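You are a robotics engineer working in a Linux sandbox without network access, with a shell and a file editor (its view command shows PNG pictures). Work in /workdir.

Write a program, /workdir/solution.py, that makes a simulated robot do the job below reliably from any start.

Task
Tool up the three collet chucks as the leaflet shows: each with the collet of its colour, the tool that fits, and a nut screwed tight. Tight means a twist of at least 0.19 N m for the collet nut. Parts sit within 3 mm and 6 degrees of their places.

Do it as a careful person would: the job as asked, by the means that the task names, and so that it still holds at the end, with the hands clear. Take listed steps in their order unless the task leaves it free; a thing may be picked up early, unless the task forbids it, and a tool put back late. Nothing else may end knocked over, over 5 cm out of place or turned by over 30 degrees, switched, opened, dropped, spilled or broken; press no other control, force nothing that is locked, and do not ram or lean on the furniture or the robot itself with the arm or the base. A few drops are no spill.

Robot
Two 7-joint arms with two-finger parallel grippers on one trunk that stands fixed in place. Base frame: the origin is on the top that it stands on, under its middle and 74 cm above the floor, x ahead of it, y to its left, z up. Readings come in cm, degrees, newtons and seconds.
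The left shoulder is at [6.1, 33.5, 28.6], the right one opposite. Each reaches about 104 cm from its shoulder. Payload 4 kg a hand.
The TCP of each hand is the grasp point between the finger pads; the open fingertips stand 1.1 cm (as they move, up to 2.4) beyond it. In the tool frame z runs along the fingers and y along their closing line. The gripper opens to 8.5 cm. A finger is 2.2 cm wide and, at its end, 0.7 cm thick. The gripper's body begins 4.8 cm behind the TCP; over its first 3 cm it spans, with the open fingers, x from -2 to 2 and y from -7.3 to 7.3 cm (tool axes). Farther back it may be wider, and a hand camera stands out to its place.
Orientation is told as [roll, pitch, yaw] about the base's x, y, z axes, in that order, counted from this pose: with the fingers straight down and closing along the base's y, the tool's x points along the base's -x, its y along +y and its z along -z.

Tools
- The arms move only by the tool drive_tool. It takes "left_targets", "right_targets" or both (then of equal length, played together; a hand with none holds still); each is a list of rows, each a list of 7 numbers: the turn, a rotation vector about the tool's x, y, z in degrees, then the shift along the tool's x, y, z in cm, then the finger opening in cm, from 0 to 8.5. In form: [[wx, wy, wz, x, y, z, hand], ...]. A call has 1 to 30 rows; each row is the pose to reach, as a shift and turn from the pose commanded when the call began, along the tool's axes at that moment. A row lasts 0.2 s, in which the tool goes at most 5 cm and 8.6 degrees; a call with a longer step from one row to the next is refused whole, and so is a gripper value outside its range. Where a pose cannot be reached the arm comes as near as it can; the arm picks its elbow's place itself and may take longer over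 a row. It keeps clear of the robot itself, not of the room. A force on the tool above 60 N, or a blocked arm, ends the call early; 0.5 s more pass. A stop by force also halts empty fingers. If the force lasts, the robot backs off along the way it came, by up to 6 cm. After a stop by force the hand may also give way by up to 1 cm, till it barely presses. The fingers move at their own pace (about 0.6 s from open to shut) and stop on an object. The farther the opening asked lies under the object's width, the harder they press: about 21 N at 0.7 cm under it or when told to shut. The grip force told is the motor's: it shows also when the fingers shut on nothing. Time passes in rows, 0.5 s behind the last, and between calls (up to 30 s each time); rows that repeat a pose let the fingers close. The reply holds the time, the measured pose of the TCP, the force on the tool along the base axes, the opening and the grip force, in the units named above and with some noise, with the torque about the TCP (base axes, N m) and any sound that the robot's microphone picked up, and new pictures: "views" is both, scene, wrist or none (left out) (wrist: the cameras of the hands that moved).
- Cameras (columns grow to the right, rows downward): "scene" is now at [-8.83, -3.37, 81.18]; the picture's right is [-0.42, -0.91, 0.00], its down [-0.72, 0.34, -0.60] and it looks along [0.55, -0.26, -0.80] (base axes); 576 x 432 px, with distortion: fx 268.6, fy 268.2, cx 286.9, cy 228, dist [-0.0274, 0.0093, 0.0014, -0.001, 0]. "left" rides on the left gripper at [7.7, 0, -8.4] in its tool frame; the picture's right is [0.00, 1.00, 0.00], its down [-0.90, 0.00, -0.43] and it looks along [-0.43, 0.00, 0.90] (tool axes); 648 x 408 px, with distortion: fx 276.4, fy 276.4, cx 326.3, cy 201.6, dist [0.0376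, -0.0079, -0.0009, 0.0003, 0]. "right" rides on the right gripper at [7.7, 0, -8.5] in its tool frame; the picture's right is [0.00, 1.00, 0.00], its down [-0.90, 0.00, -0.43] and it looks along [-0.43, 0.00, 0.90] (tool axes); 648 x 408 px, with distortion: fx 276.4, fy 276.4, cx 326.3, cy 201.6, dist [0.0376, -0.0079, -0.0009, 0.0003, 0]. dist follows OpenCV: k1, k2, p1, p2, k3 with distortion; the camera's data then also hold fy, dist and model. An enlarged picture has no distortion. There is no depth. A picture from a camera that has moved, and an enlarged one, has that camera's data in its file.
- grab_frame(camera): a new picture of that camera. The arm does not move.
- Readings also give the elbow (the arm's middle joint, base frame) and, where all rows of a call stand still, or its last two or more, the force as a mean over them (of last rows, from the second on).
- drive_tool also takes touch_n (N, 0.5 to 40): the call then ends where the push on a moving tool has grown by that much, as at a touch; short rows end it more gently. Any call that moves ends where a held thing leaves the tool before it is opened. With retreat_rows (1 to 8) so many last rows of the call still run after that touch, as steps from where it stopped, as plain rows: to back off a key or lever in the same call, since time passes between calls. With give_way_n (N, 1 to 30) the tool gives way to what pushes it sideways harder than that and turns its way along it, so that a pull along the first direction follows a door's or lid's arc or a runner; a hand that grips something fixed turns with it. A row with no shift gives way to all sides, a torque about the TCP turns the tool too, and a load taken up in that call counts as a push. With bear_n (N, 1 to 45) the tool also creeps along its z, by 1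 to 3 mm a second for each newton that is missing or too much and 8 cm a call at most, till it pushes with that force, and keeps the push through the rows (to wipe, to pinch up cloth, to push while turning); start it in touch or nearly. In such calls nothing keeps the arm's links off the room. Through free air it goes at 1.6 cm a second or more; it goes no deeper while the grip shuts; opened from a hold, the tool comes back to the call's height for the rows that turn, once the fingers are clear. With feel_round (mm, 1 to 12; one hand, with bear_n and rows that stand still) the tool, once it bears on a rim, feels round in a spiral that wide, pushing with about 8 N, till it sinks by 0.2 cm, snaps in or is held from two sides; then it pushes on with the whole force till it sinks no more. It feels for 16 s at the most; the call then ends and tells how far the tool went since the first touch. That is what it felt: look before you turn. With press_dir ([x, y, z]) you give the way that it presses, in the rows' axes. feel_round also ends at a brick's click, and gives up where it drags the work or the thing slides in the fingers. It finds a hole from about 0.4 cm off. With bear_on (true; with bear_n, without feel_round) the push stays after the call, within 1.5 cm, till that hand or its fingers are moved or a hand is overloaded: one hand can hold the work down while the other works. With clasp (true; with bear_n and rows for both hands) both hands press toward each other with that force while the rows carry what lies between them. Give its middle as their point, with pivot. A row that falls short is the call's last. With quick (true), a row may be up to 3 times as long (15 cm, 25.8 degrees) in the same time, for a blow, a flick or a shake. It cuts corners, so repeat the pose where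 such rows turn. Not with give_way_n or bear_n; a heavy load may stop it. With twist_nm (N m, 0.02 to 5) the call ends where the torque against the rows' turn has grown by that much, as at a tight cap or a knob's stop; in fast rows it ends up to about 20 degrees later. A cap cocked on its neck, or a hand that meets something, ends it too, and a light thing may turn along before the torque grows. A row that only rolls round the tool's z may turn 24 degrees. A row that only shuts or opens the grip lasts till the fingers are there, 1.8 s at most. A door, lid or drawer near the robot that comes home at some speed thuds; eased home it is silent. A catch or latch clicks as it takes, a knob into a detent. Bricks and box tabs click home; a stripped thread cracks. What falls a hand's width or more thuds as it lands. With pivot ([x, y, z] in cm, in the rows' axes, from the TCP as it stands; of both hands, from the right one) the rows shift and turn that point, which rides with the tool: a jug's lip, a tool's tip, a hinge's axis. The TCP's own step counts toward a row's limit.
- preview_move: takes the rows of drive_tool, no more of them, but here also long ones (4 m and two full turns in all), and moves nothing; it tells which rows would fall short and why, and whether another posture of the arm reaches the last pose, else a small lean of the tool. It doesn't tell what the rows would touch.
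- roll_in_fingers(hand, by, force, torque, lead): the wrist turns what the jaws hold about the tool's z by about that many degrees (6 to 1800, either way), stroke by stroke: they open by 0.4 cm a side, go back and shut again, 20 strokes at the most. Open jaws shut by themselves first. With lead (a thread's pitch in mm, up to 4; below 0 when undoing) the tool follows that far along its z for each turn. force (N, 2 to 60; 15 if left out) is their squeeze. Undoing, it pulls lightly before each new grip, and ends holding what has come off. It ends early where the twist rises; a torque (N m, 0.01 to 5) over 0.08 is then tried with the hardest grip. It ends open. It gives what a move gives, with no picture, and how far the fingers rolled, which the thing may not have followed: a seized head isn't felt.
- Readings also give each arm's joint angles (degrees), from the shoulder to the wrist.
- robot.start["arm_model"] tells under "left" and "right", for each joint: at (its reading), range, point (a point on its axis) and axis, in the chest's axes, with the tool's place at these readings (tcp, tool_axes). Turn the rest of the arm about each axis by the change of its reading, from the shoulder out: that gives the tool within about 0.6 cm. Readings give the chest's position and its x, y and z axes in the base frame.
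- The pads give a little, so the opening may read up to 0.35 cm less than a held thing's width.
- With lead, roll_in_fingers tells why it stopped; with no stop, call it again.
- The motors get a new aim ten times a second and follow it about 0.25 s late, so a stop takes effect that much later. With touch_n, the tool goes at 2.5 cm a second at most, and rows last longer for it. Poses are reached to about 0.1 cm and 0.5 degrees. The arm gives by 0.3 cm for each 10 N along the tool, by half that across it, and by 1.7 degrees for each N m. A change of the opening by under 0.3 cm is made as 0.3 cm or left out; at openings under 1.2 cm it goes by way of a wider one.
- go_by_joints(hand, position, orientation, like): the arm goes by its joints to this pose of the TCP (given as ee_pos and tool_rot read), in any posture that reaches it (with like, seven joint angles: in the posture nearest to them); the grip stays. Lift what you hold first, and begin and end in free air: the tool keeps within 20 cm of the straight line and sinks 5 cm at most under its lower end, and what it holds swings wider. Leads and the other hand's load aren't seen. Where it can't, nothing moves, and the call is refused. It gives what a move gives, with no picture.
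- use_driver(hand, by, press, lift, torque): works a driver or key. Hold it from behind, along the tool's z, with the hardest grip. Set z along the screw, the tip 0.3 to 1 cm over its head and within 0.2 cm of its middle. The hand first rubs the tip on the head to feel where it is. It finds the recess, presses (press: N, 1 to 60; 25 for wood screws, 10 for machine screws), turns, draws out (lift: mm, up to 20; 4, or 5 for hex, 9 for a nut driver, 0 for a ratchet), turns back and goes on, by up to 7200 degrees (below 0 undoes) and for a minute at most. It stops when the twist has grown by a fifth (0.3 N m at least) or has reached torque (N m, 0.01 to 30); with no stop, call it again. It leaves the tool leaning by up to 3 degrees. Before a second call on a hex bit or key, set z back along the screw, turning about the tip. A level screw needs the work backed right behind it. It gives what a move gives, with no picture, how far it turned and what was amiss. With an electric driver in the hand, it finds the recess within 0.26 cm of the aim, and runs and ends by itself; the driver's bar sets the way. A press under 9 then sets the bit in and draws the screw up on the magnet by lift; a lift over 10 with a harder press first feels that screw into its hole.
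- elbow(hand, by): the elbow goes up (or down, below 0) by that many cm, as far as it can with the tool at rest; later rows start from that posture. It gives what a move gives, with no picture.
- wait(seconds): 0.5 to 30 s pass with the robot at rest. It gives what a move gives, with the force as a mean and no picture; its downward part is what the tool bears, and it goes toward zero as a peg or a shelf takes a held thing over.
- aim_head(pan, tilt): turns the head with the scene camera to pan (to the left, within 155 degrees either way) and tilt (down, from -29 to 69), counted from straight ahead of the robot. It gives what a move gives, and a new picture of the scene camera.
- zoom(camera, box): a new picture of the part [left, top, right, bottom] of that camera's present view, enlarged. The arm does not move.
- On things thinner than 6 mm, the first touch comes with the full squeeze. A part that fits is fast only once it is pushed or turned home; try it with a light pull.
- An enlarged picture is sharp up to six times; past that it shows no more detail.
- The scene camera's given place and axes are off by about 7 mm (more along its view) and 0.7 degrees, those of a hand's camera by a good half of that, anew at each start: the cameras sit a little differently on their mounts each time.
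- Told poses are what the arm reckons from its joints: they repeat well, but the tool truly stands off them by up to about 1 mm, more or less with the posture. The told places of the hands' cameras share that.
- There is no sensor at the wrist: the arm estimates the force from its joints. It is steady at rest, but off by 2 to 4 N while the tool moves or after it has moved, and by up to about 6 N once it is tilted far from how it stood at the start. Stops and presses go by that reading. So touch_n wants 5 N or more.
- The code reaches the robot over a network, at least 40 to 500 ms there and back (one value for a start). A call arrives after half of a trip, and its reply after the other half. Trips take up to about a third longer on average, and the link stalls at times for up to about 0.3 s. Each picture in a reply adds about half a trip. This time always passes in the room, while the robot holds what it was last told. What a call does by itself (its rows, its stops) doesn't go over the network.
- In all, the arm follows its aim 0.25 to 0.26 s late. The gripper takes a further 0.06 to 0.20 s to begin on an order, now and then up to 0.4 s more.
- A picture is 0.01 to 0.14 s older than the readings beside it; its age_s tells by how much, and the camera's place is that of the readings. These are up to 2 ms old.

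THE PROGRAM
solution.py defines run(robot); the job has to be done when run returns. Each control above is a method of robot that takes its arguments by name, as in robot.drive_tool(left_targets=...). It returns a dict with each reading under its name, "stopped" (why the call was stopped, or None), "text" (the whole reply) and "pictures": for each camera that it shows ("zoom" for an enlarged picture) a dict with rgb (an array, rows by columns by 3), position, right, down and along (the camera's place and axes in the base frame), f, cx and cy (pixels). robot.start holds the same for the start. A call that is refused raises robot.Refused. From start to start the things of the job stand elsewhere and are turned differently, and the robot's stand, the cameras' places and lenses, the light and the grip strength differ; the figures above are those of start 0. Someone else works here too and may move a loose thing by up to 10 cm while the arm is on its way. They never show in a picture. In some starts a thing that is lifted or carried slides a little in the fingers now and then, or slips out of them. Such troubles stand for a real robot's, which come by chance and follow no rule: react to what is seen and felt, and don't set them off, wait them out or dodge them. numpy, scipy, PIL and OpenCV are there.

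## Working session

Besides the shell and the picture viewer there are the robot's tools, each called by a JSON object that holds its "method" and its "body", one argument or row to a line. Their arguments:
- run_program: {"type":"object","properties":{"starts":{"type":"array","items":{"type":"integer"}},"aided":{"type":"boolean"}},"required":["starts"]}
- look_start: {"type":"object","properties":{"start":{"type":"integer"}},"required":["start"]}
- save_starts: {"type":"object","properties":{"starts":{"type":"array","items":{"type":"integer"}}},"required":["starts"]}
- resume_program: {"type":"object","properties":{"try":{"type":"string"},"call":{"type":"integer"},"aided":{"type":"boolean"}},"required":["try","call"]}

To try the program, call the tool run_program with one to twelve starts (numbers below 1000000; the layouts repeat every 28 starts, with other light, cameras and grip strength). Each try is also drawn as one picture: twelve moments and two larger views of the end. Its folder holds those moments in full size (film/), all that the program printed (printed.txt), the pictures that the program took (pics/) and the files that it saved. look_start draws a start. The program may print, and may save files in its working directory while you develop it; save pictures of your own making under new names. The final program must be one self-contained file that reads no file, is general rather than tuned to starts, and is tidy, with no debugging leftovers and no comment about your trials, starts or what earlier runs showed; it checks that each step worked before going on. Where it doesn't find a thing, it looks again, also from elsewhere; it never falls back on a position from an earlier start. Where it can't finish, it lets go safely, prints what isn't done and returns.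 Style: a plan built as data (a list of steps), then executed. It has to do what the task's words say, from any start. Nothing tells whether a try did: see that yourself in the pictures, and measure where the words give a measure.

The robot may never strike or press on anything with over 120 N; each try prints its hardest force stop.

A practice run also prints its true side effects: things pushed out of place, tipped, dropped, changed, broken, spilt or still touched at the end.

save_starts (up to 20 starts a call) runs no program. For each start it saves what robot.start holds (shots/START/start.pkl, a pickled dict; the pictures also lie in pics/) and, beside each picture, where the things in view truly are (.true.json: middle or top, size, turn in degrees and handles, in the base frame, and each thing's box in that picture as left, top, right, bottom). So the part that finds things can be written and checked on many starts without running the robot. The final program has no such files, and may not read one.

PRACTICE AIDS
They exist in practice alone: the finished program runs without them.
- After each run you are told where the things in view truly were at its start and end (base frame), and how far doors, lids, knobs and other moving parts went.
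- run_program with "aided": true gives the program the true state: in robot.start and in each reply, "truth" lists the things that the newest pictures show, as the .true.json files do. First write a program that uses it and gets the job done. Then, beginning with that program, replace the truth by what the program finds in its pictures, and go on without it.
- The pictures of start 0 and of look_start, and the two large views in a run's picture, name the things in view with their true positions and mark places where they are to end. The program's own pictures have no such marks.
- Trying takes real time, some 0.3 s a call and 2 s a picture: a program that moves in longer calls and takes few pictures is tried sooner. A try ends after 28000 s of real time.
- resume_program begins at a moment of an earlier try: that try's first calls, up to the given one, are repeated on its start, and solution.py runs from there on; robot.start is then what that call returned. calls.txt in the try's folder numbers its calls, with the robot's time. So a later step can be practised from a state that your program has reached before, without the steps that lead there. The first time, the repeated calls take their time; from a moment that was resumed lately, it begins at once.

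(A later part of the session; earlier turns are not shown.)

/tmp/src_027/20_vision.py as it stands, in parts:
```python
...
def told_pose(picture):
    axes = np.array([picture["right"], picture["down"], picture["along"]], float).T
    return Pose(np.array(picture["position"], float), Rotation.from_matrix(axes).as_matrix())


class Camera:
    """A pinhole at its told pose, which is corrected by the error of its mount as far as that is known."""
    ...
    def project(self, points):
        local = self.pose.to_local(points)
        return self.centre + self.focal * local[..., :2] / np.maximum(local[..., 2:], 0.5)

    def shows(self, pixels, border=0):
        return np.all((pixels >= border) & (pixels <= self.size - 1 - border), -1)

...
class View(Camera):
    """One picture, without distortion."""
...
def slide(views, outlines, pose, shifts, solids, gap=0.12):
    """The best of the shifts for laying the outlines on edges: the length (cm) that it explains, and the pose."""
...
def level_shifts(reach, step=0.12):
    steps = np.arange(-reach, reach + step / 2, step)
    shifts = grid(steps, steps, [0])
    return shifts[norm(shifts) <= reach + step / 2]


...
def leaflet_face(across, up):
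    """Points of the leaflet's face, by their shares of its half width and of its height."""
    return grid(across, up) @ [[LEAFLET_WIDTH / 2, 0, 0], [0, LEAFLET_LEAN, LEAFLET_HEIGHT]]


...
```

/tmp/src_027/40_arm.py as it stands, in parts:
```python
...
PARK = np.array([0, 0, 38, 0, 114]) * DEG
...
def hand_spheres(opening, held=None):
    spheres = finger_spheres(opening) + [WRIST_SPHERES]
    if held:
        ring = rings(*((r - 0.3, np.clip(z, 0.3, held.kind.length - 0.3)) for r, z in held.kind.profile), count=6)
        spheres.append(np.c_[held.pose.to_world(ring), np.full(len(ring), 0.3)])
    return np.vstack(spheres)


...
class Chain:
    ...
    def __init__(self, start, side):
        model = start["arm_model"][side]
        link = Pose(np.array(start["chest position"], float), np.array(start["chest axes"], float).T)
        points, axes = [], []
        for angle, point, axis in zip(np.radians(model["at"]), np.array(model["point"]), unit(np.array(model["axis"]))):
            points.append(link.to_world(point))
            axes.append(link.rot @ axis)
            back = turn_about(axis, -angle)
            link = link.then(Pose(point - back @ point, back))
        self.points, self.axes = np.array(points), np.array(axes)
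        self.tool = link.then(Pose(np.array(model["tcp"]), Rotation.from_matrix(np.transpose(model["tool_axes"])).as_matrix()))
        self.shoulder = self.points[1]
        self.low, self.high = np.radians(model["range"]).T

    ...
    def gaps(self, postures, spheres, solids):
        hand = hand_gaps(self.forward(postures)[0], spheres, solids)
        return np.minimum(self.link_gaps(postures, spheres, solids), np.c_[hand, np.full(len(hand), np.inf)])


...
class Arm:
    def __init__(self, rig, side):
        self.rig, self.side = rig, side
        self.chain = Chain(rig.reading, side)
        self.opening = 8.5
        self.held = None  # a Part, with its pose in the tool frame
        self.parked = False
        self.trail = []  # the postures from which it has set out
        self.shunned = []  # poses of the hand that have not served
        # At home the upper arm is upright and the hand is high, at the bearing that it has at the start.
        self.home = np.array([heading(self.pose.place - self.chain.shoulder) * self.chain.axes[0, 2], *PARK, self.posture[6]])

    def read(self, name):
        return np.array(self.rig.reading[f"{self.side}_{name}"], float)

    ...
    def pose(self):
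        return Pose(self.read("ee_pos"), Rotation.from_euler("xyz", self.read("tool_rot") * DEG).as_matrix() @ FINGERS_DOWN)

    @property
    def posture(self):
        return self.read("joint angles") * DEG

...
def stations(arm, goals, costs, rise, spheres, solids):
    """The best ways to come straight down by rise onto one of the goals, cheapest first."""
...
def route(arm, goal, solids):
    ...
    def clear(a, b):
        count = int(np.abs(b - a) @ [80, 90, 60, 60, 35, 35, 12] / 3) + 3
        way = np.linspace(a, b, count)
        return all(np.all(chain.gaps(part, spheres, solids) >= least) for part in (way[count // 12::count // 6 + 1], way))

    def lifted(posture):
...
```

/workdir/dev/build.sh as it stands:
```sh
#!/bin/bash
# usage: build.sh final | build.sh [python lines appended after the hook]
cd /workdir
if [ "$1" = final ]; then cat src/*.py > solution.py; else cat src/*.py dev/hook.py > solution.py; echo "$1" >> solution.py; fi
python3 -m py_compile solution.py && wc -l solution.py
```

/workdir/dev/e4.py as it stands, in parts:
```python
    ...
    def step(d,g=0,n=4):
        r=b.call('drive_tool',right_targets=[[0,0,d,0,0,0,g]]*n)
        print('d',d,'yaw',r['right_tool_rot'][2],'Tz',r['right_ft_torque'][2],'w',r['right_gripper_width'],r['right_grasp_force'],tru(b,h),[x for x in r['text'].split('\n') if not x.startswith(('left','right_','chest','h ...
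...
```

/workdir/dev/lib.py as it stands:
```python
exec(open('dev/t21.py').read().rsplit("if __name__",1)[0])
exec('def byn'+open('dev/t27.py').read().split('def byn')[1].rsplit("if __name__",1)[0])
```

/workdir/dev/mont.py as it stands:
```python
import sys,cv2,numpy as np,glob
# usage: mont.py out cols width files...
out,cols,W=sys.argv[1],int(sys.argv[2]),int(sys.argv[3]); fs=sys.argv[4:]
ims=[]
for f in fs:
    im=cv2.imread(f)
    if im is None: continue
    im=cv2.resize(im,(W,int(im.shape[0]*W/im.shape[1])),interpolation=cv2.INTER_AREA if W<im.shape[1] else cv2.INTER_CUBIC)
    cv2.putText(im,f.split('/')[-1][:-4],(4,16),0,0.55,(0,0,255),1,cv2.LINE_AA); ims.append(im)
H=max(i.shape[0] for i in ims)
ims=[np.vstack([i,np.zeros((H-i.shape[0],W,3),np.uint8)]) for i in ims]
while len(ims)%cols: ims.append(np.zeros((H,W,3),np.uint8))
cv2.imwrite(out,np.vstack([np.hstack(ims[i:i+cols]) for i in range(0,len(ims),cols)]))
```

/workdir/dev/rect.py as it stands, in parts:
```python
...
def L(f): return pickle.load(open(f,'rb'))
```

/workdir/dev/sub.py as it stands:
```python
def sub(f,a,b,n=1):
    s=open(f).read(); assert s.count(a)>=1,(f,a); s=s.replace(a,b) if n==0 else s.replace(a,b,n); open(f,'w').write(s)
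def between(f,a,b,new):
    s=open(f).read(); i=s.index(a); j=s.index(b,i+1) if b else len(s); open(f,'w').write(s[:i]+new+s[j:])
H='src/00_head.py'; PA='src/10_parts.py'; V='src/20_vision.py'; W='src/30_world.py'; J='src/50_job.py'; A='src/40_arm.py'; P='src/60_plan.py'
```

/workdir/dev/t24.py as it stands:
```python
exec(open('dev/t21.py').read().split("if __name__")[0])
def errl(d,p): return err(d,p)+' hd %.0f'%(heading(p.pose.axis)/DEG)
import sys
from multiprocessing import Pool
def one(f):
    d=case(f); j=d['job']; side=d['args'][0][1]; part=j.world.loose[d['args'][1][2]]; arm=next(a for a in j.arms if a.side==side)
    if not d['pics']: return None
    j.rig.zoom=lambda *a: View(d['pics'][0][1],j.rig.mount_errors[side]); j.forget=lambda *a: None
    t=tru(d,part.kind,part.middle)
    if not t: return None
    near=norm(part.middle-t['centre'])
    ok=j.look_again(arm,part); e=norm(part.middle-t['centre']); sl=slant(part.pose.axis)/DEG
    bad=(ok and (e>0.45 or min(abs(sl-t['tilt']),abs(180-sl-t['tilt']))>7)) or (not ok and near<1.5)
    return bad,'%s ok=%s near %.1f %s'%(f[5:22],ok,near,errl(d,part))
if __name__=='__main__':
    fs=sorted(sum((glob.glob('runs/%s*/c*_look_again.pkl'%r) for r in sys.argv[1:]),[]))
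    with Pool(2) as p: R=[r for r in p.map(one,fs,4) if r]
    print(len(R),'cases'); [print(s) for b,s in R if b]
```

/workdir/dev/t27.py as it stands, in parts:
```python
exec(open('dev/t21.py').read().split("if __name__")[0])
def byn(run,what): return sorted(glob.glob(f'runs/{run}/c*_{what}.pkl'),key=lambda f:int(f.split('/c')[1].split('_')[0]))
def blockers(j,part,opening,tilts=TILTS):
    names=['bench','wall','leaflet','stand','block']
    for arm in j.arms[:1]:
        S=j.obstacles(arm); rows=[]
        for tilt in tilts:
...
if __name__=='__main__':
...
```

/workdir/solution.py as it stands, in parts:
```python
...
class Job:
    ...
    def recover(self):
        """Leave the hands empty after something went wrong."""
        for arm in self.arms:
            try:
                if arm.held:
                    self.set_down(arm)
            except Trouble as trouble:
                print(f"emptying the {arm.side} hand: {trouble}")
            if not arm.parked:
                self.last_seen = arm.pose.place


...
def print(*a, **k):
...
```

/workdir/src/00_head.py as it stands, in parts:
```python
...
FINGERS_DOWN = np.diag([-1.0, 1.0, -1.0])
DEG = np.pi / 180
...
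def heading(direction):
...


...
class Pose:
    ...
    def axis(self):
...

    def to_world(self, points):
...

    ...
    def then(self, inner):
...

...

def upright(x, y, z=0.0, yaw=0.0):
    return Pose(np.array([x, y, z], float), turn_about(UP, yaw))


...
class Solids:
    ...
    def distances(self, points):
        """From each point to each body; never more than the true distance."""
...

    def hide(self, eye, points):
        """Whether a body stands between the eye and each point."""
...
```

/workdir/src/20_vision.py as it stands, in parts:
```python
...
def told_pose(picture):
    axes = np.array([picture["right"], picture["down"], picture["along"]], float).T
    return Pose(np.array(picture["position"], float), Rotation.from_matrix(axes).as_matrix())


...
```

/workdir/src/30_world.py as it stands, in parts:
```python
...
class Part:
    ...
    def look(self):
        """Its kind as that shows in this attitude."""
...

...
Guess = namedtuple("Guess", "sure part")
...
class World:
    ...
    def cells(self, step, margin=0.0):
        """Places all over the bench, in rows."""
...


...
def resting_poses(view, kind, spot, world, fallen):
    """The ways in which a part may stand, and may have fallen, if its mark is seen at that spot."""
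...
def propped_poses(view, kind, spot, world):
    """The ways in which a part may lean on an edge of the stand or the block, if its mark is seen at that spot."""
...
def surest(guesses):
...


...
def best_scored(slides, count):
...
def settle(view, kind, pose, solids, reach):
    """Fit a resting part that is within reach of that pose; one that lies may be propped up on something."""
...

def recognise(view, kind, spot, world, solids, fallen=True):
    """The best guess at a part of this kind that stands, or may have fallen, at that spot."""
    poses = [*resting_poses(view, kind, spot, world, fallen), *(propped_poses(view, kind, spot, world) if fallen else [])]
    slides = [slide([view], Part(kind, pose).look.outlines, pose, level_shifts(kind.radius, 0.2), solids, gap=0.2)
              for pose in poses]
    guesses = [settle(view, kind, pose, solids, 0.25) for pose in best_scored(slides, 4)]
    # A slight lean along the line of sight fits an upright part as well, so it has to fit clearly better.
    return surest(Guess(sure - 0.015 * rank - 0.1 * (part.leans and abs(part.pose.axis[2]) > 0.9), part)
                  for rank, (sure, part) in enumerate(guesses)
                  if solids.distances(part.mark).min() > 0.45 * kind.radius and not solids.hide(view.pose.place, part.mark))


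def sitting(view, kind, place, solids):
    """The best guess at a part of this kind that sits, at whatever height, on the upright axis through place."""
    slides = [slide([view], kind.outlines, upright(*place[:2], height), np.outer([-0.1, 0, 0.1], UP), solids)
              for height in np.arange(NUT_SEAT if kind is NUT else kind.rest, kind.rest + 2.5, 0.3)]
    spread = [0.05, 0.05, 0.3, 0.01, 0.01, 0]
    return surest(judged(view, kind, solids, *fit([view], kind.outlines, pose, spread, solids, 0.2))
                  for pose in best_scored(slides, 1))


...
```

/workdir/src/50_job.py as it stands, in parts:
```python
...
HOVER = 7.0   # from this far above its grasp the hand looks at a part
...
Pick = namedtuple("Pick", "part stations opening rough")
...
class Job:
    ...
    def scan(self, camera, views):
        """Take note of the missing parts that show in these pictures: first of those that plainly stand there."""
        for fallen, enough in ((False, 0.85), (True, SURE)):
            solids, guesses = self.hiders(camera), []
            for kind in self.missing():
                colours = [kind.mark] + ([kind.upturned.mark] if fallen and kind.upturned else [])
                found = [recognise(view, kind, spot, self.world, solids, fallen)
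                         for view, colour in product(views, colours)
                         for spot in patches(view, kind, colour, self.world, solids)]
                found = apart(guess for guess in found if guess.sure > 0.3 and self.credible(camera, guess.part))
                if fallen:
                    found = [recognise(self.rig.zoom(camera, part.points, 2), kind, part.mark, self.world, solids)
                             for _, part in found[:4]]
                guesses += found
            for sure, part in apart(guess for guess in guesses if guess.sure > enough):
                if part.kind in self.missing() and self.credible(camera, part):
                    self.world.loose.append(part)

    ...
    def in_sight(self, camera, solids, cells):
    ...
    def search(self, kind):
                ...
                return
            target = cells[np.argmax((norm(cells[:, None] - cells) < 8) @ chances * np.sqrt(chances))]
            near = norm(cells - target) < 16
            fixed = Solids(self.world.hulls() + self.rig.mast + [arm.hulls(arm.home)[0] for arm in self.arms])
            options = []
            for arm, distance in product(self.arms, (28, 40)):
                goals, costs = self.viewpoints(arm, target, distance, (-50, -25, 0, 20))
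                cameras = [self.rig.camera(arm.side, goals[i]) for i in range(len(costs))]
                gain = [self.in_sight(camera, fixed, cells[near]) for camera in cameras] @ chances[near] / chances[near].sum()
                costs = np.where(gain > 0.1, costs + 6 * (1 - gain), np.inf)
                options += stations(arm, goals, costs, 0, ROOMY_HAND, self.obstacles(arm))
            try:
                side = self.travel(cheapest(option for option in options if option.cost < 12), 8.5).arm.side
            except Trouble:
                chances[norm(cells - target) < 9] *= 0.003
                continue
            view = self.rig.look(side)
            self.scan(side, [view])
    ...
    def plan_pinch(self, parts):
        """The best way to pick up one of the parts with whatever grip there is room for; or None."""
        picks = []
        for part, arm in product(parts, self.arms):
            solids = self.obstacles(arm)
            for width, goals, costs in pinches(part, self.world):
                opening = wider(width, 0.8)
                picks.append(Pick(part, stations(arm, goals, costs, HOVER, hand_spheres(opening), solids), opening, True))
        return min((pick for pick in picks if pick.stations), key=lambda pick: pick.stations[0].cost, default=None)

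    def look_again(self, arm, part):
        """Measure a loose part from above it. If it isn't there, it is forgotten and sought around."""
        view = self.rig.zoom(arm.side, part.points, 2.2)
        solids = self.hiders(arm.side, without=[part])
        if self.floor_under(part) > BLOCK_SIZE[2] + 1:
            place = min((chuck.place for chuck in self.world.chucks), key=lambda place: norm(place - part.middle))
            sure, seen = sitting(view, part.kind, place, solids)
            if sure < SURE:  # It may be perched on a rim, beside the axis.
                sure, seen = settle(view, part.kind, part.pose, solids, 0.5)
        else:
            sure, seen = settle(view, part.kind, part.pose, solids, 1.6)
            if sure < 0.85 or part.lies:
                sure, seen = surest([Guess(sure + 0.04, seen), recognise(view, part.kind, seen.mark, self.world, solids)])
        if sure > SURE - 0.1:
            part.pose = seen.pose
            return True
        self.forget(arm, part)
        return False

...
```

View /tmp/m.png

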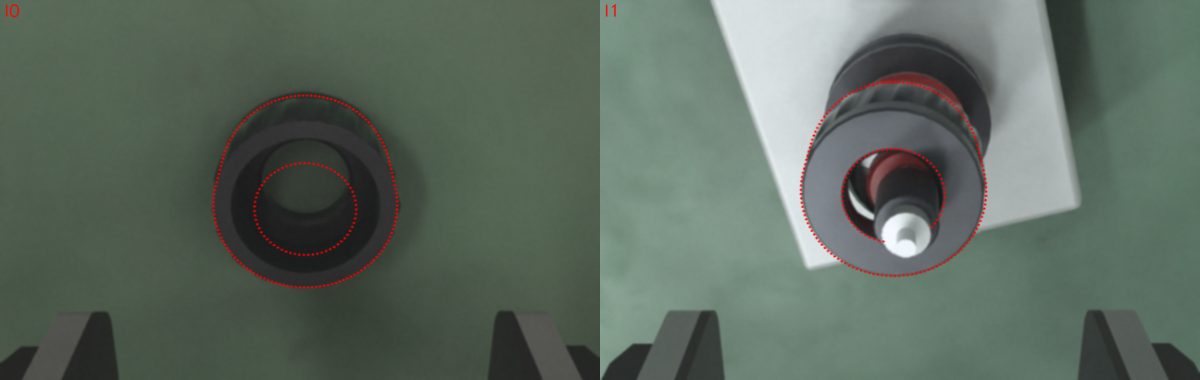

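```bash
cd /workdir; cat > /tmp/e.py <<'E'
exec(open('dev/sub.py').read())
between(W,'def recognise(','def sitting(','''def recognise(view, kind, spot, world, solids, fallen=True):
    """The best guess at a part of this kind that stands, or may have fallen, at that spot."""
    poses = list(resting_poses(view, kind, spot, world, fallen))
    poses += propped_poses(view, kind, spot, world) if fallen else []
    slides = [slide([view], Part(kind, pose).look.outlines, pose, level_shifts(kind.radius, 0.2), solids, gap=0.2)
              for pose in poses]
    starts = best_scored(slides, 4)
    if all(Part(kind, pose).leans for pose in starts):
        starts += best_scored([slid for slid in slides if not Part(kind, slid[1]).leans], 1)
    guesses = []
    for rank, (sure, part) in enumerate(settle(view, kind, pose, solids, 0.25) for pose in starts):
        if solids.distances(part.mark).min() > 0.45 * kind.radius and not solids.hide(view.pose.place, part.mark):
            # A slight lean along the line of sight fits an upright part as well, so it has to fit clearly better.
            guesses.append(Guess(sure - 0.015 * rank - 0.1 * (part.leans and abs(part.pose.axis[2]) > 0.9), part))
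    return surest(guesses)


''')
sub(A,'''        self.tool = link.then(Pose(np.array(model["tcp"]), Rotation.from_matrix(np.transpose(model["tool_axes"])).as_matrix()))
''','''        self.tool = link.then(pose_of(model["tcp"], model["tool_axes"]))
''')
sub(A,'''        link = Pose(np.array(start["chest position"], float), np.array(start["chest axes"], float).T)
''','''        link = pose_of(start["chest position"], start["chest axes"])
''')
sub(V,'''    axes = np.array([picture["right"], picture["down"], picture["along"]], float).T
    return Pose(np.array(picture["position"], float), Rotation.from_matrix(axes).as_matrix())
''','''    return pose_of(picture["position"], [picture["right"], picture["down"], picture["along"]])
''')
sub(H,'''def upright(''','''def pose_of(place, axes):
    """The pose with these three axes, which may be rounded."""
    return Pose(np.array(place, float), Rotation.from_matrix(np.array(axes, float).T).as_matrix())


def upright(''')
sub(A,'''        self.home = np.array([heading(self.pose.place - self.chain.shoulder) * self.chain.axes[0, 2], *PARK, self.posture[6]])
''','''        bearing = heading(self.pose.place - self.chain.shoulder) * self.chain.axes[0, 2]
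        self.home = np.array([bearing, *PARK, self.posture[6]])
''')
sub(A,'''        return Pose(self.read("ee_pos"), Rotation.from_euler("xyz", self.read("tool_rot") * DEG).as_matrix() @ FINGERS_DOWN)
''','''        rot = Rotation.from_euler("xyz", self.read("tool_rot") * DEG).as_matrix()
        return Pose(self.read("ee_pos"), rot @ FINGERS_DOWN)
''')
sub(A,'''        return all(np.all(chain.gaps(part, spheres, solids) >= least) for part in (way[count // 12::count // 6 + 1], way))
''','''        samples = way[count // 12::count // 6 + 1]
        return all(np.all(chain.gaps(postures, spheres, solids) >= least) for postures in (samples, way))
''')
sub(J,'''                gain = [self.in_sight(camera, fixed, cells[near]) for camera in cameras] @ chances[near] / chances[near].sum()
''','''                shown = np.array([self.in_sight(camera, fixed, cells[near]) for camera in cameras])
                gain = shown @ chances[near] / chances[near].sum()
''')
sub(J,'''                picks.append(Pick(part, stations(arm, goals, costs, HOVER, hand_spheres(opening), solids), opening, True))
''','''                takes = stations(arm, goals, costs, HOVER, hand_spheres(opening), solids)
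                picks.append(Pick(part, takes, opening, rough=True))
''')
sub(J,'''                sure, seen = surest([Guess(sure + 0.04, seen), recognise(view, part.kind, seen.mark, self.world, solids)])
''','''                other = recognise(view, part.kind, seen.mark, self.world, solids)
                sure, seen = surest([Guess(sure + 0.04, seen), other])
''')
E
python3 /tmp/e.py; awk 'length>120{print FILENAME": "FNR": "length}' src/*.py;  python3 dev/t24.py 027 026 021 029 2>&1 | cut -c1-150 | tail -22
```

```text
540 cases
021_start21/c284_ ok=True near 0.3 edge finder [24.  -7.1  3.9] sl0 ERR [-0.25 -0.02  0.  ] tilt 8 hd 0
027_start60/c234_ ok=True near 3.2 nut [66.1  1.5  1. ] sl0 ERR [-0.7  -0.01  0.  ] tilt 0 hd 0
027_start66/c073_ ok=True near 0.5 yellow collet [35.1  8.6  1.5] sl81 ERR [-0.14 -0.05  0.43] tilt 83 hd 165
027_start71/c240_ ok=True near 0.4 deburring brush [41.2  8.8  0.3] sl82 ERR [-0.03  0.19 -0.42] tilt 86 hd 35
027_start71/c254_ ok=True near 0.4 deburring brush [41.2  8.8  0.3] sl81 ERR [-0.05  0.2  -0.42] tilt 86 hd 35
027_start71/c722_ ok=False near 0.5 nut [19.  -9.6  1. ] sl0 ERR [ 0.1  -0.08 -0.5 ] tilt 163 hd 0
027_start71/c757_ ok=False near 0.7 nut [19.4 -9.4  1. ] sl0 ERR [ 0.49  0.09 -0.5 ] tilt 163 hd 0
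027_start76/c164_ ok=True near 0.2 grinding point [48.6 -5.   0.5] sl82 ERR [ 0.01 -0.1  -0.28] tilt 91 hd 179
027_start76/c404_ ok=False near 0.4 nut [32.5 10.2 10.6] sl0 ERR [-0.19 -0.06  0.34] tilt 3 hd 69
029_start71/c030_ ok=False near 0.2 nut [18.7 -9.4  1.4] sl164 ERR [-0.18  0.1  -0.05] tilt 163 hd 46
029_start71/c139_ ok=True near 0.6 nut [  3.7 -17.2   1.3] sl170 ERR [-0.1   0.13  0.3 ] tilt 180 hd 80
```

```bash
cd /workdir; cat > /tmp/e.py <<'E'
exec(open('dev/sub.py').read())
sub(P,'''        except Trouble as trouble:
            print(f"{step.text}: {trouble}")
''','''        except Exception as trouble:  # Like a mishap, a computation that fails costs one try.
            print(f"{step.text}: {trouble if isinstance(trouble, Trouble) else repr(trouble)}")
''')
E
python3 /tmp/e.py; dev/build.sh final; python3 -m pyflakes solution.py 2>&1 | head; python3 - <<'E'
import ast,re,collections
s=open('/workdir/solution.py').read(); t=ast.parse(s)
names=set()
for n in ast.walk(t):
    if isinstance(n,(ast.FunctionDef,ast.ClassDef)): names.add(n.name)
    if isinstance(n,ast.Name) and isinstance(n.ctx,ast.Store): names.add(n.id)
    if isinstance(n,ast.Attribute) and isinstance(n.ctx,ast.Store): names.add(n.attr)
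    if isinstance(n,ast.arg): names.add(n.arg)
    if isinstance(n,ast.alias): names.add(n.asname or n.name)
c=collections.Counter(re.findall(r'\w+',s))
print([n for n in names if c[n]<2])
for f in ast.walk(t):
    if isinstance(f,ast.FunctionDef):
        st={n.id for n in ast.walk(f) if isinstance(n,ast.Name) and isinstance(n.ctx,ast.Store)}|{a.arg for a in f.args.args}
        ld={n.id for n in ast.walk(f) if isinstance(n,ast.Name) and isinstance(n.ctx,ast.Load)}
        if st-ld-{'_','self'}: print(f.name,st-ld-{'_','self'})
E
grep -nE "open\(|pickle|truth|time\.|start [0-9]" solution.py | head
```

```text
1901 solution.py
python3.13: No module named pyflakes
['run', '__getitem__']
best_of {'score'}
scan {'sure'}
```

```bash
cd /workdir; sed -i 's/for sure, part in apart(guess for guess in guesses if guess.sure > enough):/for _, part in apart(guess for guess in guesses if guess.sure > enough):/' src/50_job.py; dev/build.sh final; cp solution.py /tmp/solution_031.py
```

```text
1901 solution.py
```

{"method": "run_program", "body": {
  "starts": [112,113,114,115,116,117,118,119,120,121,122,123]
}}

```text
start 112: the program ran to its end; ended at 986 s after 251 calls; force stops 0; side effects: none; picture: runs/031_start112/film.png
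truly, at the start (base frame, cm): yellow collet middle [27.8, 3.0, 1.7], turned 118.0 degrees; grinding point middle [30.0, -7.0, 3.9], turned 0.0 degrees; green collet middle [22.3, -22.9, 1.7], turned -16.0 degrees; deburring brush middle [35.5, -7.0, 3.9], turned 0.0 degrees; red collet middle [53.2, -19.8, 1.7], turned -89.0 degrees; edge finder middle [24.5, -7.0, 3.9], turned 0.0 degrees; collet nut middle [57.1, -27.4, 1.0], turned -13.0 degrees; collet nut middle [85.4, -17.6, 1.0], turned 15.0 degrees; collet nut middle [83.0, -9.5, 1.0], turned -51.0 degrees; leaflet middle [61.1, 20.6, 13.3], turned -13.0 degrees
truly, at the end (base frame, cm): yellow collet middle [48.5, -10.0, 8.9], turned 117.0 degrees; grinding point middle [48.5, -10.0, 10.1], turned -15.0 degrees; green collet middle [58.0, -10.0, 8.9], turned -54.0 degrees; deburring brush middle [58.1, -10.0, 10.1], turned -15.0 degrees; red collet middle [67.5, -10.0, 8.9], turned -13.0 degrees; edge finder middle [67.5, -10.0, 10.1], turned -30.0 degrees; collet nut middle [48.5, -10.0, 9.6], turned 17.0 degrees; collet nut middle [58.0, -10.0, 9.6], turned 15.0 degrees; collet nut middle [67.5, -10.0, 9.6], turned -37.0 degrees
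All three chucks are tooled up.

start 113: the program ran to its end; ended at 820 s after 225 calls; force stops 0; side effects: none; picture: runs/031_start113/film.png
truly, at the start (base frame, cm): yellow collet middle [60.1, -17.9, 1.7], turned -174.0 degrees; grinding point middle [30.0, -7.0, 3.9], turned 0.0 degrees; green collet middle [29.9, -13.0, 2.1], turned -22.0 degrees; deburring brush middle [35.5, -7.0, 3.9], turned 0.0 degrees; red collet middle [31.3, -24.5, 1.7], turned 83.0 degrees; edge finder middle [24.5, -7.0, 3.9], turned 0.0 degrees; collet nut middle [60.0, -25.3, 1.0], turned 29.0 degrees; collet nut middle [80.6, -11.2, 1.0], turned -82.0 degrees; collet nut middle [71.2, -26.9, 1.0], turned -28.0 degrees; leaflet middle [57.5, 11.1, 13.3], turned 10.0 degrees
truly, at the end (base frame, cm): yellow collet middle [48.5, -10.0, 8.9], turned -156.0 degrees; grinding point middle [48.5, -10.0, 10.1], turned -14.0 degrees; green collet middle [58.0, -10.0, 8.9], turned -107.0 degrees; deburring brush middle [58.0, -10.0, 10.1], turned -14.0 degrees; red collet middle [67.4, -10.0, 8.9], turned 82.0 degrees; edge finder middle [67.4, -10.0, 10.1], turned -29.0 degrees; collet nut middle [58.0, -10.0, 9.6], turned 119.0 degrees; collet nut middle [67.5, -10.0, 9.6], turned -95.0 degrees; collet nut middle [48.5, -10.0, 9.6], turned 1.0 degrees
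All three chucks are tooled up.

start 114: the program ran to its end; ended at 927 s after 235 calls; force stops 0; side effects: none; picture: runs/031_start114/film.png
truly, at the start (base frame, cm): yellow collet middle [47.7, -23.9, 1.7], turned 99.0 degrees; grinding point middle [20.0, -7.0, 3.9], turned 0.0 degrees; green collet middle [39.6, -28.1, 1.7], turned 131.0 degrees; deburring brush middle [25.5, -7.0, 3.9], turned 0.0 degrees; red collet middle [31.4, -1.8, 1.7], turned 179.0 degrees; edge finder middle [14.5, -7.0, 3.9], turned 0.0 degrees; collet nut middle [71.3, 1.7, 1.0], turned 43.0 degrees; collet nut middle [58.1, -2.6, 1.0], turned -162.0 degrees; collet nut middle [91.5, -11.1, 1.0], turned 79.0 degrees; leaflet middle [42.2, 13.1, 13.3], turned 3.0 degrees
truly, at the end (base frame, cm): yellow collet middle [38.5, -10.0, 8.9], turned 124.0 degrees; grinding point middle [38.6, -10.0, 10.1], turned -15.0 degrees; green collet middle [48.0, -10.0, 8.9], turned -174.0 degrees; deburring brush middle [48.0, -10.0, 10.1], turned -30.0 degrees; red collet middle [57.5, -10.0, 8.9], turned 163.0 degrees; edge finder middle [57.5, -10.0, 10.1], turned -45.0 degrees; collet nut middle [38.5, -10.0, 9.6], turned 58.0 degrees; collet nut middle [57.5, -10.0, 9.6], turned -118.0 degrees; collet nut middle [48.0, -10.0, 9.6], turned -146.0 degrees
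All three chucks are tooled up.

start 115: the program ran to its end; ended at 840 s after 229 calls; force stops 0; side effects: none; picture: runs/031_start115/film.png
truly, at the start (base frame, cm): yellow collet middle [45.8, -3.1, 1.7], turned 133.0 degrees; grinding point middle [30.0, -7.0, 3.9], turned 0.0 degrees; green collet middle [21.2, -21.0, 1.7], turned -11.0 degrees; deburring brush middle [35.5, -7.0, 3.9], turned 0.0 degrees; red collet middle [36.1, 0.2, 1.7], turned -84.0 degrees; edge finder middle [24.5, -7.0, 3.9], turned 0.0 degrees; collet nut middle [76.2, -28.2, 1.0], turned 68.0 degrees; collet nut middle [91.1, -10.3, 1.0], turned -67.0 degrees; collet nut middle [56.9, -0.7, 1.0], turned 28.0 degrees; leaflet middle [63.9, 23.4, 13.3], turned 11.0 degrees
truly, at the end (base frame, cm): yellow collet middle [48.5, -10.0, 8.9], turned 117.0 degrees; grinding point middle [48.5, -10.0, 10.1], turned -15.0 degrees; green collet middle [58.0, -10.0, 8.9], turned -69.0 degrees; deburring brush middle [58.1, -10.0, 10.1], turned -15.0 degrees; red collet middle [67.5, -10.0, 8.9], turned -96.0 degrees; edge finder middle [67.5, -10.0, 10.1], turned -92.0 degrees; collet nut middle [48.5, -10.0, 9.6], turned 127.0 degrees; collet nut middle [67.5, -10.0, 9.6], turned -62.0 degrees; collet nut middle [58.0, -10.0, 9.6], turned -32.0 degrees
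All three chucks are tooled up.

start 116: the program ran to its end; ended at 1082 s after 326 calls; force stops 0; side effects: none; picture: runs/031_start116/film.png
truly, at the start (base frame, cm): yellow collet middle [39.7, 3.1, 1.7], turned 147.0 degrees; grinding point middle [30.0, -7.0, 3.9], turned 0.0 degrees; green collet middle [56.5, -0.3, 1.7], turned 22.0 degrees; deburring brush middle [35.5, -7.0, 3.9], turned 0.0 degrees; red collet middle [22.6, 3.5, 1.7], turned -71.0 degrees; edge finder middle [24.5, -7.0, 3.9], turned 0.0 degrees; collet nut middle [85.5, -8.9, 1.0], turned -24.0 degrees; collet nut middle [83.5, 2.9, 1.0], turned -38.0 degrees; collet nut middle [63.5, 1.6, 1.0], turned -177.0 degrees; leaflet middle [44.4, 21.7, 13.3], turned 10.0 degrees
truly, at the end (base frame, cm): yellow collet middle [48.5, -10.0, 8.9], turned 136.0 degrees; grinding point middle [48.5, -10.0, 10.1], turned -15.0 degrees; green collet middle [58.0, -10.0, 8.9], turned 99.0 degrees; deburring brush middle [58.0, -10.0, 10.1], turned -15.0 degrees; red collet middle [67.5, -10.0, 8.9], turned -124.0 degrees; edge finder middle [67.5, -10.0, 10.1], turned -28.0 degrees; collet nut middle [58.0, -10.0, 9.6], turned 75.0 degrees; collet nut middle [67.5, -10.0, 9.6], turned -14.0 degrees; collet nut middle [48.5, -10.0, 9.6], turned 120.0 degrees
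put the edge finder into the red chuck: the edge finder slipped out of the fingers
set a nut on the green chuck: the nut slipped out of the fingers
set a nut on the green chuck: the nut slipped out of the fingers
All three chucks are tooled up.

start 117: the program ran to its end; ended at 889 s after 242 calls; force stops 0; side effects: none; picture: runs/031_start117/film.png
truly, at the start (base frame, cm): yellow collet middle [32.8, 7.8, 1.7], turned 32.0 degrees; grinding point middle [30.0, -7.0, 3.9], turned 0.0 degrees; green collet middle [51.7, -19.5, 1.7], turned -16.0 degrees; deburring brush middle [35.5, -7.0, 3.9], turned 0.0 degrees; red collet middle [52.1, -2.2, 1.7], turned 160.0 degrees; edge finder middle [24.5, -7.0, 3.9], turned 0.0 degrees; collet nut middle [59.1, -22.1, 1.0], turned -157.0 degrees; collet nut middle [80.6, -2.5, 1.0], turned 69.0 degrees; collet nut middle [90.2, 5.6, 1.0], turned -165.0 degrees; leaflet middle [55.5, 26.0, 13.3], turned -12.0 degrees
truly, at the end (base frame, cm): yellow collet middle [48.5, -10.0, 8.9], turned -9.0 degrees; grinding point middle [48.5, -10.0, 10.1], turned -14.0 degrees; green collet middle [58.1, -10.0, 8.9], turned 52.0 degrees; deburring brush middle [58.1, -10.0, 10.1], turned -15.0 degrees; red collet middle [67.5, -10.0, 8.9], turned 140.0 degrees; edge finder middle [67.5, -10.0, 10.1], turned -25.0 degrees; collet nut middle [48.5, -10.0, 9.6], turned -126.0 degrees; collet nut middle [58.0, -10.0, 9.6], turned 84.0 degrees; collet nut middle [67.5, -10.0, 9.6], turned -165.0 degrees
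All three chucks are tooled up.

start 118: the program ran to its end; ended at 869 s after 230 calls; force stops 0; side effects: none; picture: runs/031_start118/film.png
truly, at the start (base frame, cm): yellow collet middle [47.0, -24.5, 1.7], turned 52.0 degrees; grinding point middle [30.0, -7.0, 3.9], turned 0.0 degrees; green collet middle [49.1, 1.4, 1.7], turned -56.0 degrees; deburring brush middle [35.5, -7.0, 3.9], turned 0.0 degrees; red collet middle [45.2, -32.3, 1.7], turned 6.0 degrees; edge finder middle [24.5, -7.0, 3.9], turned 0.0 degrees; collet nut middle [58.1, 1.9, 1.0], turned -23.0 degrees; collet nut middle [68.4, -25.9, 1.0], turned -50.0 degrees; collet nut middle [85.6, -10.0, 1.0], turned 116.0 degrees; leaflet middle [50.5, 22.7, 13.3], turned 14.0 degrees
truly, at the end (base frame, cm): yellow collet middle [48.5, -10.0, 8.9], turned 90.0 degrees; grinding point middle [48.5, -10.0, 10.1], turned -15.0 degrees; green collet middle [58.0, -10.0, 8.9], turned -73.0 degrees; deburring brush middle [58.1, -10.0, 10.1], turned -15.0 degrees; red collet middle [67.5, -10.0, 8.9], turned 52.0 degrees; edge finder middle [67.6, -10.1, 10.1], turned -26.0 degrees; collet nut middle [58.0, -10.0, 9.6], turned -56.0 degrees; collet nut middle [48.5, -10.0, 9.6], turned -31.0 degrees; collet nut middle [67.5, -10.0, 9.6], turned 120.0 degrees
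All three chucks are tooled up.

start 119: the program ran to its end; ended at 870 s after 244 calls; force stops 0; side effects: none; picture: runs/031_start119/film.png
truly, at the start (base frame, cm): yellow collet middle [58.6, -3.5, 1.7], turned -107.0 degrees; grinding point middle [20.0, -7.0, 3.9], turned 0.0 degrees; green collet middle [33.4, -0.1, 1.7], turned 89.0 degrees; deburring brush middle [25.5, -7.0, 3.9], turned 0.0 degrees; red collet middle [6.4, -12.0, 1.7], turned 135.0 degrees; edge finder middle [14.5, -7.0, 3.9], turned 0.0 degrees; collet nut middle [71.2, -12.1, 1.0], turned -99.0 degrees; collet nut middle [70.0, 0.2, 1.0], turned -89.0 degrees; collet nut middle [81.4, -24.7, 1.0], turned -72.0 degrees; leaflet middle [44.9, 17.4, 13.3], turned 8.0 degrees
truly, at the end (base frame, cm): yellow collet middle [38.5, -10.0, 8.9], turned -96.0 degrees; grinding point middle [38.5, -10.0, 10.1], turned 15.0 degrees; green collet middle [48.0, -10.0, 8.9], turned 162.0 degrees; deburring brush middle [48.0, -10.0, 10.1], turned 15.0 degrees; red collet middle [57.5, -10.0, 8.9], turned 173.0 degrees; edge finder middle [57.6, -10.0, 10.1], turned 29.0 degrees; collet nut middle [38.5, -10.0, 9.6], turned -69.0 degrees; collet nut middle [48.0, -10.0, 9.6], turned -90.0 degrees; collet nut middle [57.5, -10.0, 9.6], turned 47.0 degrees
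All three chucks are tooled up.

start 120: the program ran to its end; ended at 874 s after 238 calls; force stops 0; side effects: none; picture: runs/031_start120/film.png
truly, at the start (base frame, cm): yellow collet middle [58.7, 3.5, 1.7], turned -27.0 degrees; grinding point middle [30.0, -7.0, 3.9], turned 0.0 degrees; green collet middle [53.9, -21.8, 1.7], turned -137.0 degrees; deburring brush middle [35.5, -7.0, 3.9], turned 0.0 degrees; red collet middle [44.2, -22.1, 1.7], turned 172.0 degrees; edge finder middle [24.5, -7.0, 3.9], turned 0.0 degrees; collet nut middle [65.4, -27.7, 1.0], turned 139.0 degrees; collet nut middle [81.6, -5.7, 1.0], turned 142.0 degrees; collet nut middle [76.1, -33.8, 1.0], turned 40.0 degrees; leaflet middle [70.8, 22.4, 13.3], turned -2.0 degrees
truly, at the end (base frame, cm): yellow collet middle [48.5, -10.0, 8.9], turned -52.0 degrees; grinding point middle [48.5, -10.0, 10.1], turned -15.0 degrees; green collet middle [58.0, -10.0, 8.9], turned -83.0 degrees; deburring brush middle [58.0, -10.0, 10.1], turned -11.0 degrees; red collet middle [67.5, -10.0, 8.9], turned -128.0 degrees; edge finder middle [67.5, -10.0, 10.1], turned -75.0 degrees; collet nut middle [58.0, -10.0, 9.6], turned -101.0 degrees; collet nut middle [67.5, -10.0, 9.6], turned 142.0 degrees; collet nut middle [48.5, -10.0, 9.6], turned 99.0 degrees
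All three chucks are tooled up.

start 121: the program ran to its end; ended at 839 s after 226 calls; force stops 0; side effects: none; picture: runs/031_start121/film.png
truly, at the start (base frame, cm): yellow collet middle [44.2, -3.5, 1.7], turned -137.0 degrees; grinding point middle [30.0, -7.0, 3.9], turned 0.0 degrees; green collet middle [25.5, -22.6, 1.7], turned 3.0 degrees; deburring brush middle [35.5, -7.0, 3.9], turned 0.0 degrees; red collet middle [65.1, -2.9, 1.7], turned 110.0 degrees; edge finder middle [24.5, -7.0, 3.9], turned 0.0 degrees; collet nut middle [69.6, -24.3, 1.0], turned 148.0 degrees; collet nut middle [97.0, -5.1, 1.0], turned -33.0 degrees; collet nut middle [88.2, -10.5, 1.0], turned 70.0 degrees; leaflet middle [62.0, 14.4, 13.3], turned 12.0 degrees
truly, at the end (base frame, cm): yellow collet middle [48.5, -10.0, 8.9], turned -149.0 degrees; grinding point middle [48.5, -10.0, 10.1], turned -15.0 degrees; green collet middle [58.0, -10.0, 8.9], turned -23.0 degrees; deburring brush middle [58.0, -10.0, 10.1], turned -15.0 degrees; red collet middle [67.5, -10.0, 8.9], turned 100.0 degrees; edge finder middle [67.5, -10.0, 10.1], turned -45.0 degrees; collet nut middle [48.5, -10.0, 9.6], turned 178.0 degrees; collet nut middle [67.5, -10.0, 9.6], turned 58.0 degrees; collet nut middle [58.0, -10.0, 9.6], turned 85.0 degrees
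All three chucks are tooled up.

start 122: the program ran to its end; ended at 896 s after 235 calls; force stops 0; side effects: none; picture: runs/031_start122/film.png
truly, at the start (base frame, cm): yellow collet middle [50.4, 1.2, 1.7], turned -52.0 degrees; grinding point middle [30.0, -7.0, 3.9], turned 0.0 degrees; green collet middle [13.5, 1.1, 1.7], turned -109.0 degrees; deburring brush middle [35.5, -7.0, 3.9], turned 0.0 degrees; red collet middle [37.6, -19.8, 1.7], turned 108.0 degrees; edge finder middle [24.5, -7.0, 3.9], turned 0.0 degrees; collet nut middle [73.2, -27.7, 1.0], turned 17.0 degrees; collet nut middle [80.7, -34.7, 1.0], turned 156.0 degrees; collet nut middle [91.2, -11.5, 1.0], turned -158.0 degrees; leaflet middle [69.1, 16.6, 13.3], turned 3.0 degrees
truly, at the end (base frame, cm): yellow collet middle [48.5, -10.0, 8.9], turned -83.0 degrees; grinding point middle [48.5, -10.0, 10.1], turned -15.0 degrees; green collet middle [58.0, -10.0, 8.9], turned -82.0 degrees; deburring brush middle [58.0, -10.0, 10.1], turned -14.0 degrees; red collet middle [67.5, -10.0, 8.9], turned 98.0 degrees; edge finder middle [67.5, -10.0, 10.1], turned -45.0 degrees; collet nut middle [48.5, -10.0, 9.6], turned 52.0 degrees; collet nut middle [58.0, -10.0, 9.6], turned 174.0 degrees; collet nut middle [67.5, -10.0, 9.6], turned -157.0 degrees
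All three chucks are tooled up.

start 123: the program ran to its end; ended at 1072 s after 316 calls; force stops 0; side effects: none; picture: runs/031_start123/film.png
truly, at the start (base frame, cm): yellow collet middle [32.6, 7.3, 1.7], turned -151.0 degrees; grinding point middle [23.0, 20.0, 3.9], turned -90.0 degrees; green collet middle [4.7, 14.0, 1.7], turned -27.0 degrees; deburring brush middle [23.0, 14.5, 3.9], turned -90.0 degrees; red collet middle [20.6, 33.9, 1.7], turned -63.0 degrees; edge finder middle [23.0, 25.5, 3.9], turned -90.0 degrees; collet nut middle [10.0, -13.7, 1.0], turned 158.0 degrees; collet nut middle [31.9, -14.9, 1.0], turned -5.0 degrees; leaflet middle [52.3, -3.1, 13.3], turned -102.0 degrees
truly, at the end (base frame, cm): yellow collet middle [20.0, 1.5, 8.9], turned -81.0 degrees; grinding point middle [20.0, 1.5, 10.1], turned -105.0 degrees; green collet middle [20.0, -8.0, 8.9], turned 37.0 degrees; deburring brush middle [20.0, -8.0, 10.1], turned -90.0 degrees; red collet middle [20.0, -17.6, 8.9], turned 35.0 degrees; edge finder middle [20.1, -17.6, 10.1], turned 159.0 degrees; collet nut middle [20.0, -8.0, 9.6], turned -144.0 degrees; collet nut middle [20.0, -17.5, 9.6], turned -92.0 degrees; collet nut middle [20.0, 1.5, 9.6], turned 26.0 degrees
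put the edge finder into the red chuck: the edge finder slipped out of the fingers
All three chucks are tooled up.
```

View /workdir/runs/031_start116/film.png

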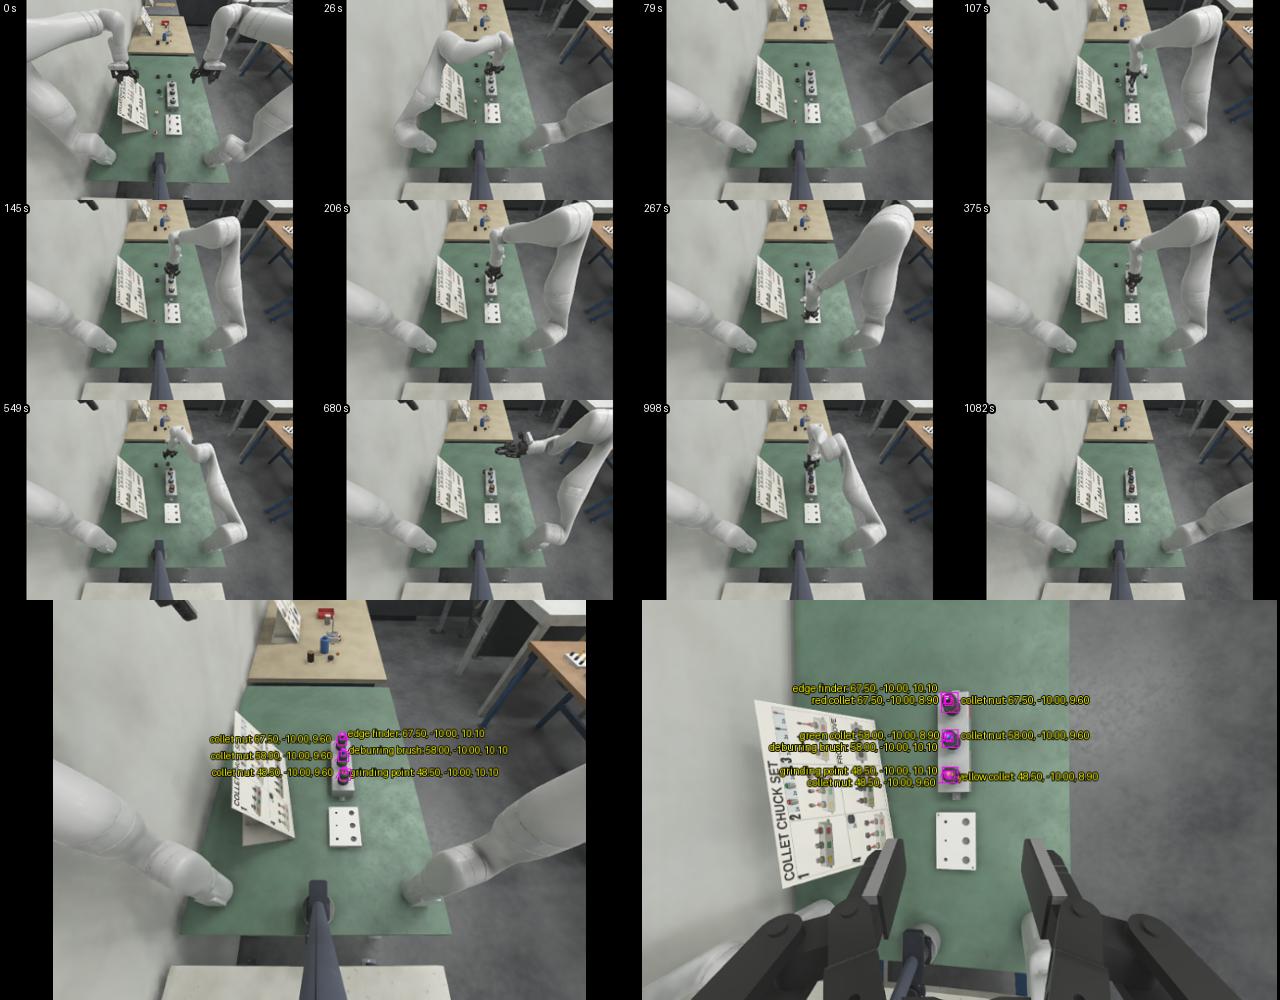

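```bash
cd /workdir; ls runs/031_start116 runs/031_start116/film; ls runs/031_start116/pics | tail -5; grep -n roll runs/031_start116/calls.txt | head -4; cat runs/031_start116/printed.txt; du -sh runs; df -h /workdir | tail -1
```

```text
runs/031_start116:
calls.txt
film
film.png
pics
printed.txt
solution.py

runs/031_start116/film:
00_0s.png
01_26s.png
02_79s.png
03_107s.png
04_145s.png
05_206s.png
06_267s.png
07_375s.png
08_549s.png
09_680s.png
10_998s.png
11_1082s.png
358_zoom.png
360_zoom.json
360_zoom.png
372_zoom.json
372_zoom.png
195:195 466.5 s roll_in_fingers
196:196 520.1 s roll_in_fingers
197:197 533.4 s roll_in_fingers
276:276 780.2 s roll_in_fingers
put the edge finder into the red chuck: the edge finder slipped out of the fingers
set a nut on the green chuck: the nut slipped out of the fingers
set a nut on the green chuck: the nut slipped out of the fingers
All three chucks are tooled up.
9.7G	runs
/dev/vda        252G   12G   70G  14% /
```

```bash
cd /workdir; cat > dev/t33.py <<'E'
exec(open('dev/lib.py').read())
best=[]
for r in glob.glob('runs/02[67]*'):
  for f in glob.glob(r+'/c*_scan.pkl'):
    d=L(f); cam=d['args'][0][1]
    if cam=='scene': continue
    lf=Pose(*d['state']['poses']['leaflet']); v=Camera(d['args'][1][1][0],told_pose(d['args'][1][1][0]),d['state']['errs'][cam])
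    pts=lf.to_world(leaflet_face(np.linspace(-1,1,7),np.linspace(0,1,5))); px=v.project(pts)
    if (v.pose.place-lf.place)@lf.rot[:,1]<10: best.append((v.shows(px).mean()**3*cv2.contourArea(cv2.convexHull(np.clip(px,0,v.size).astype(np.float32))),f))
out=[]
for s,f in sorted(best)[::-1][:2]:
    d=L(f); cam=d['args'][0][1]; lf=Pose(*d['state']['poses']['leaflet']); v=View(d['args'][1][1][0],d['state']['errs'][cam])
    pts=lf.to_world(leaflet_face(np.linspace(-1,1,840),np.linspace(1,0,610))).reshape(840,610,3).transpose(1,0,2); px=v.project(pts).astype(np.float32)
    out.append('/tmp/l%d.png'%len(out)); cv2.imwrite(out[-1],cv2.remap(v.rgb[...,::-1].astype(np.uint8),px,None,cv2.INTER_CUBIC))
os.system('python3 dev/mont.py /tmp/m.png 2 700 '+' '.join(out))
E
python3 dev/t33.py; ls -la pics; cat dev/rect.py | head -20
```

```text
total 14312
drwxr-xr-x 2 agent agent    4096 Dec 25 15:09 .
drwxr-xr-x 9 agent agent    4096 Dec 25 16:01 ..
-rw-r--r-- 1 agent agent 1508977 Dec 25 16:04 a.png
-rw-r--r-- 1 agent agent 3430014 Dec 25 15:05 m0.png
-rw-r--r-- 1 agent agent 3330611 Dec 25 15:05 m1.png
-rw-r--r-- 1 agent agent 3246718 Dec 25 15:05 m2.png
-rw-r--r-- 1 agent agent 3120254 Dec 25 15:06 z.png
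import pickle,numpy as np,cv2
from scipy.spatial.transform import Rotation as Rot
R0=np.diag([-1.,1,-1])
def rpy(a): return Rot.from_euler('xyz',a,degrees=True).as_matrix()@R0
def proj(p,P):
    A=np.array([p['right'],p['down'],p['along']]); c=(P-p['position'])@A.T
    x=c[...,0]/c[...,2]; y=c[...,1]/c[...,2]
    if 'dist' in p:
        k1,k2,p1,p2,k3=p['dist']; r=x*x+y*y; k=1+k1*r+k2*r*r
        x,y=x*k+2*p1*x*y+p2*(r+2*x*x),y*k+p1*(r+2*y*y)+2*p2*x*y
    return np.stack([p['cx']+p['f']*x,p['cy']+p.get('fy',p['f'])*y],-1)
def rect(p,o,a,b,ra,rb,s=30,gamma=1.0,grid=1):
    u,v=np.meshgrid(np.arange(ra[0],ra[1],1/s),np.arange(rb[1],rb[0],-1/s))
    uv=proj(p,np.array(o)+u[...,None]*a+v[...,None]*b).astype(np.float32)
    im=cv2.remap(np.ascontiguousarray(p['rgb'][:,:,::-1]),uv[...,0],uv[...,1],cv2.INTER_CUBIC)
    im=(255*(im/255.)**gamma).astype(np.uint8); g=im.copy()
    for x in np.arange(np.ceil(ra[0]),ra[1],grid):
        X=int(round((x-ra[0])*s)); cv2.line(g,(X,0),(X,9999),(0,0,255),1); cv2.putText(im,'%g'%x,(X+1,12),0,0.4,(0,255,255));cv2.putText(g,'%g'%x,(X+1,12),0,0.4,(0,255,255))
    for y in np.arange(np.ceil(rb[0]),rb[1],grid):
        Y=int(round((rb[1]-y)*s)); cv2.line(g,(0,Y),(9999,Y),(0,0,255),1); cv2.putText(im,'%g'%y,(1,Y-1),0,0.4,(0,255,255));cv2.putText(g,'%g'%y,(1,Y-1),0,0.4,(0,255,255))
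```

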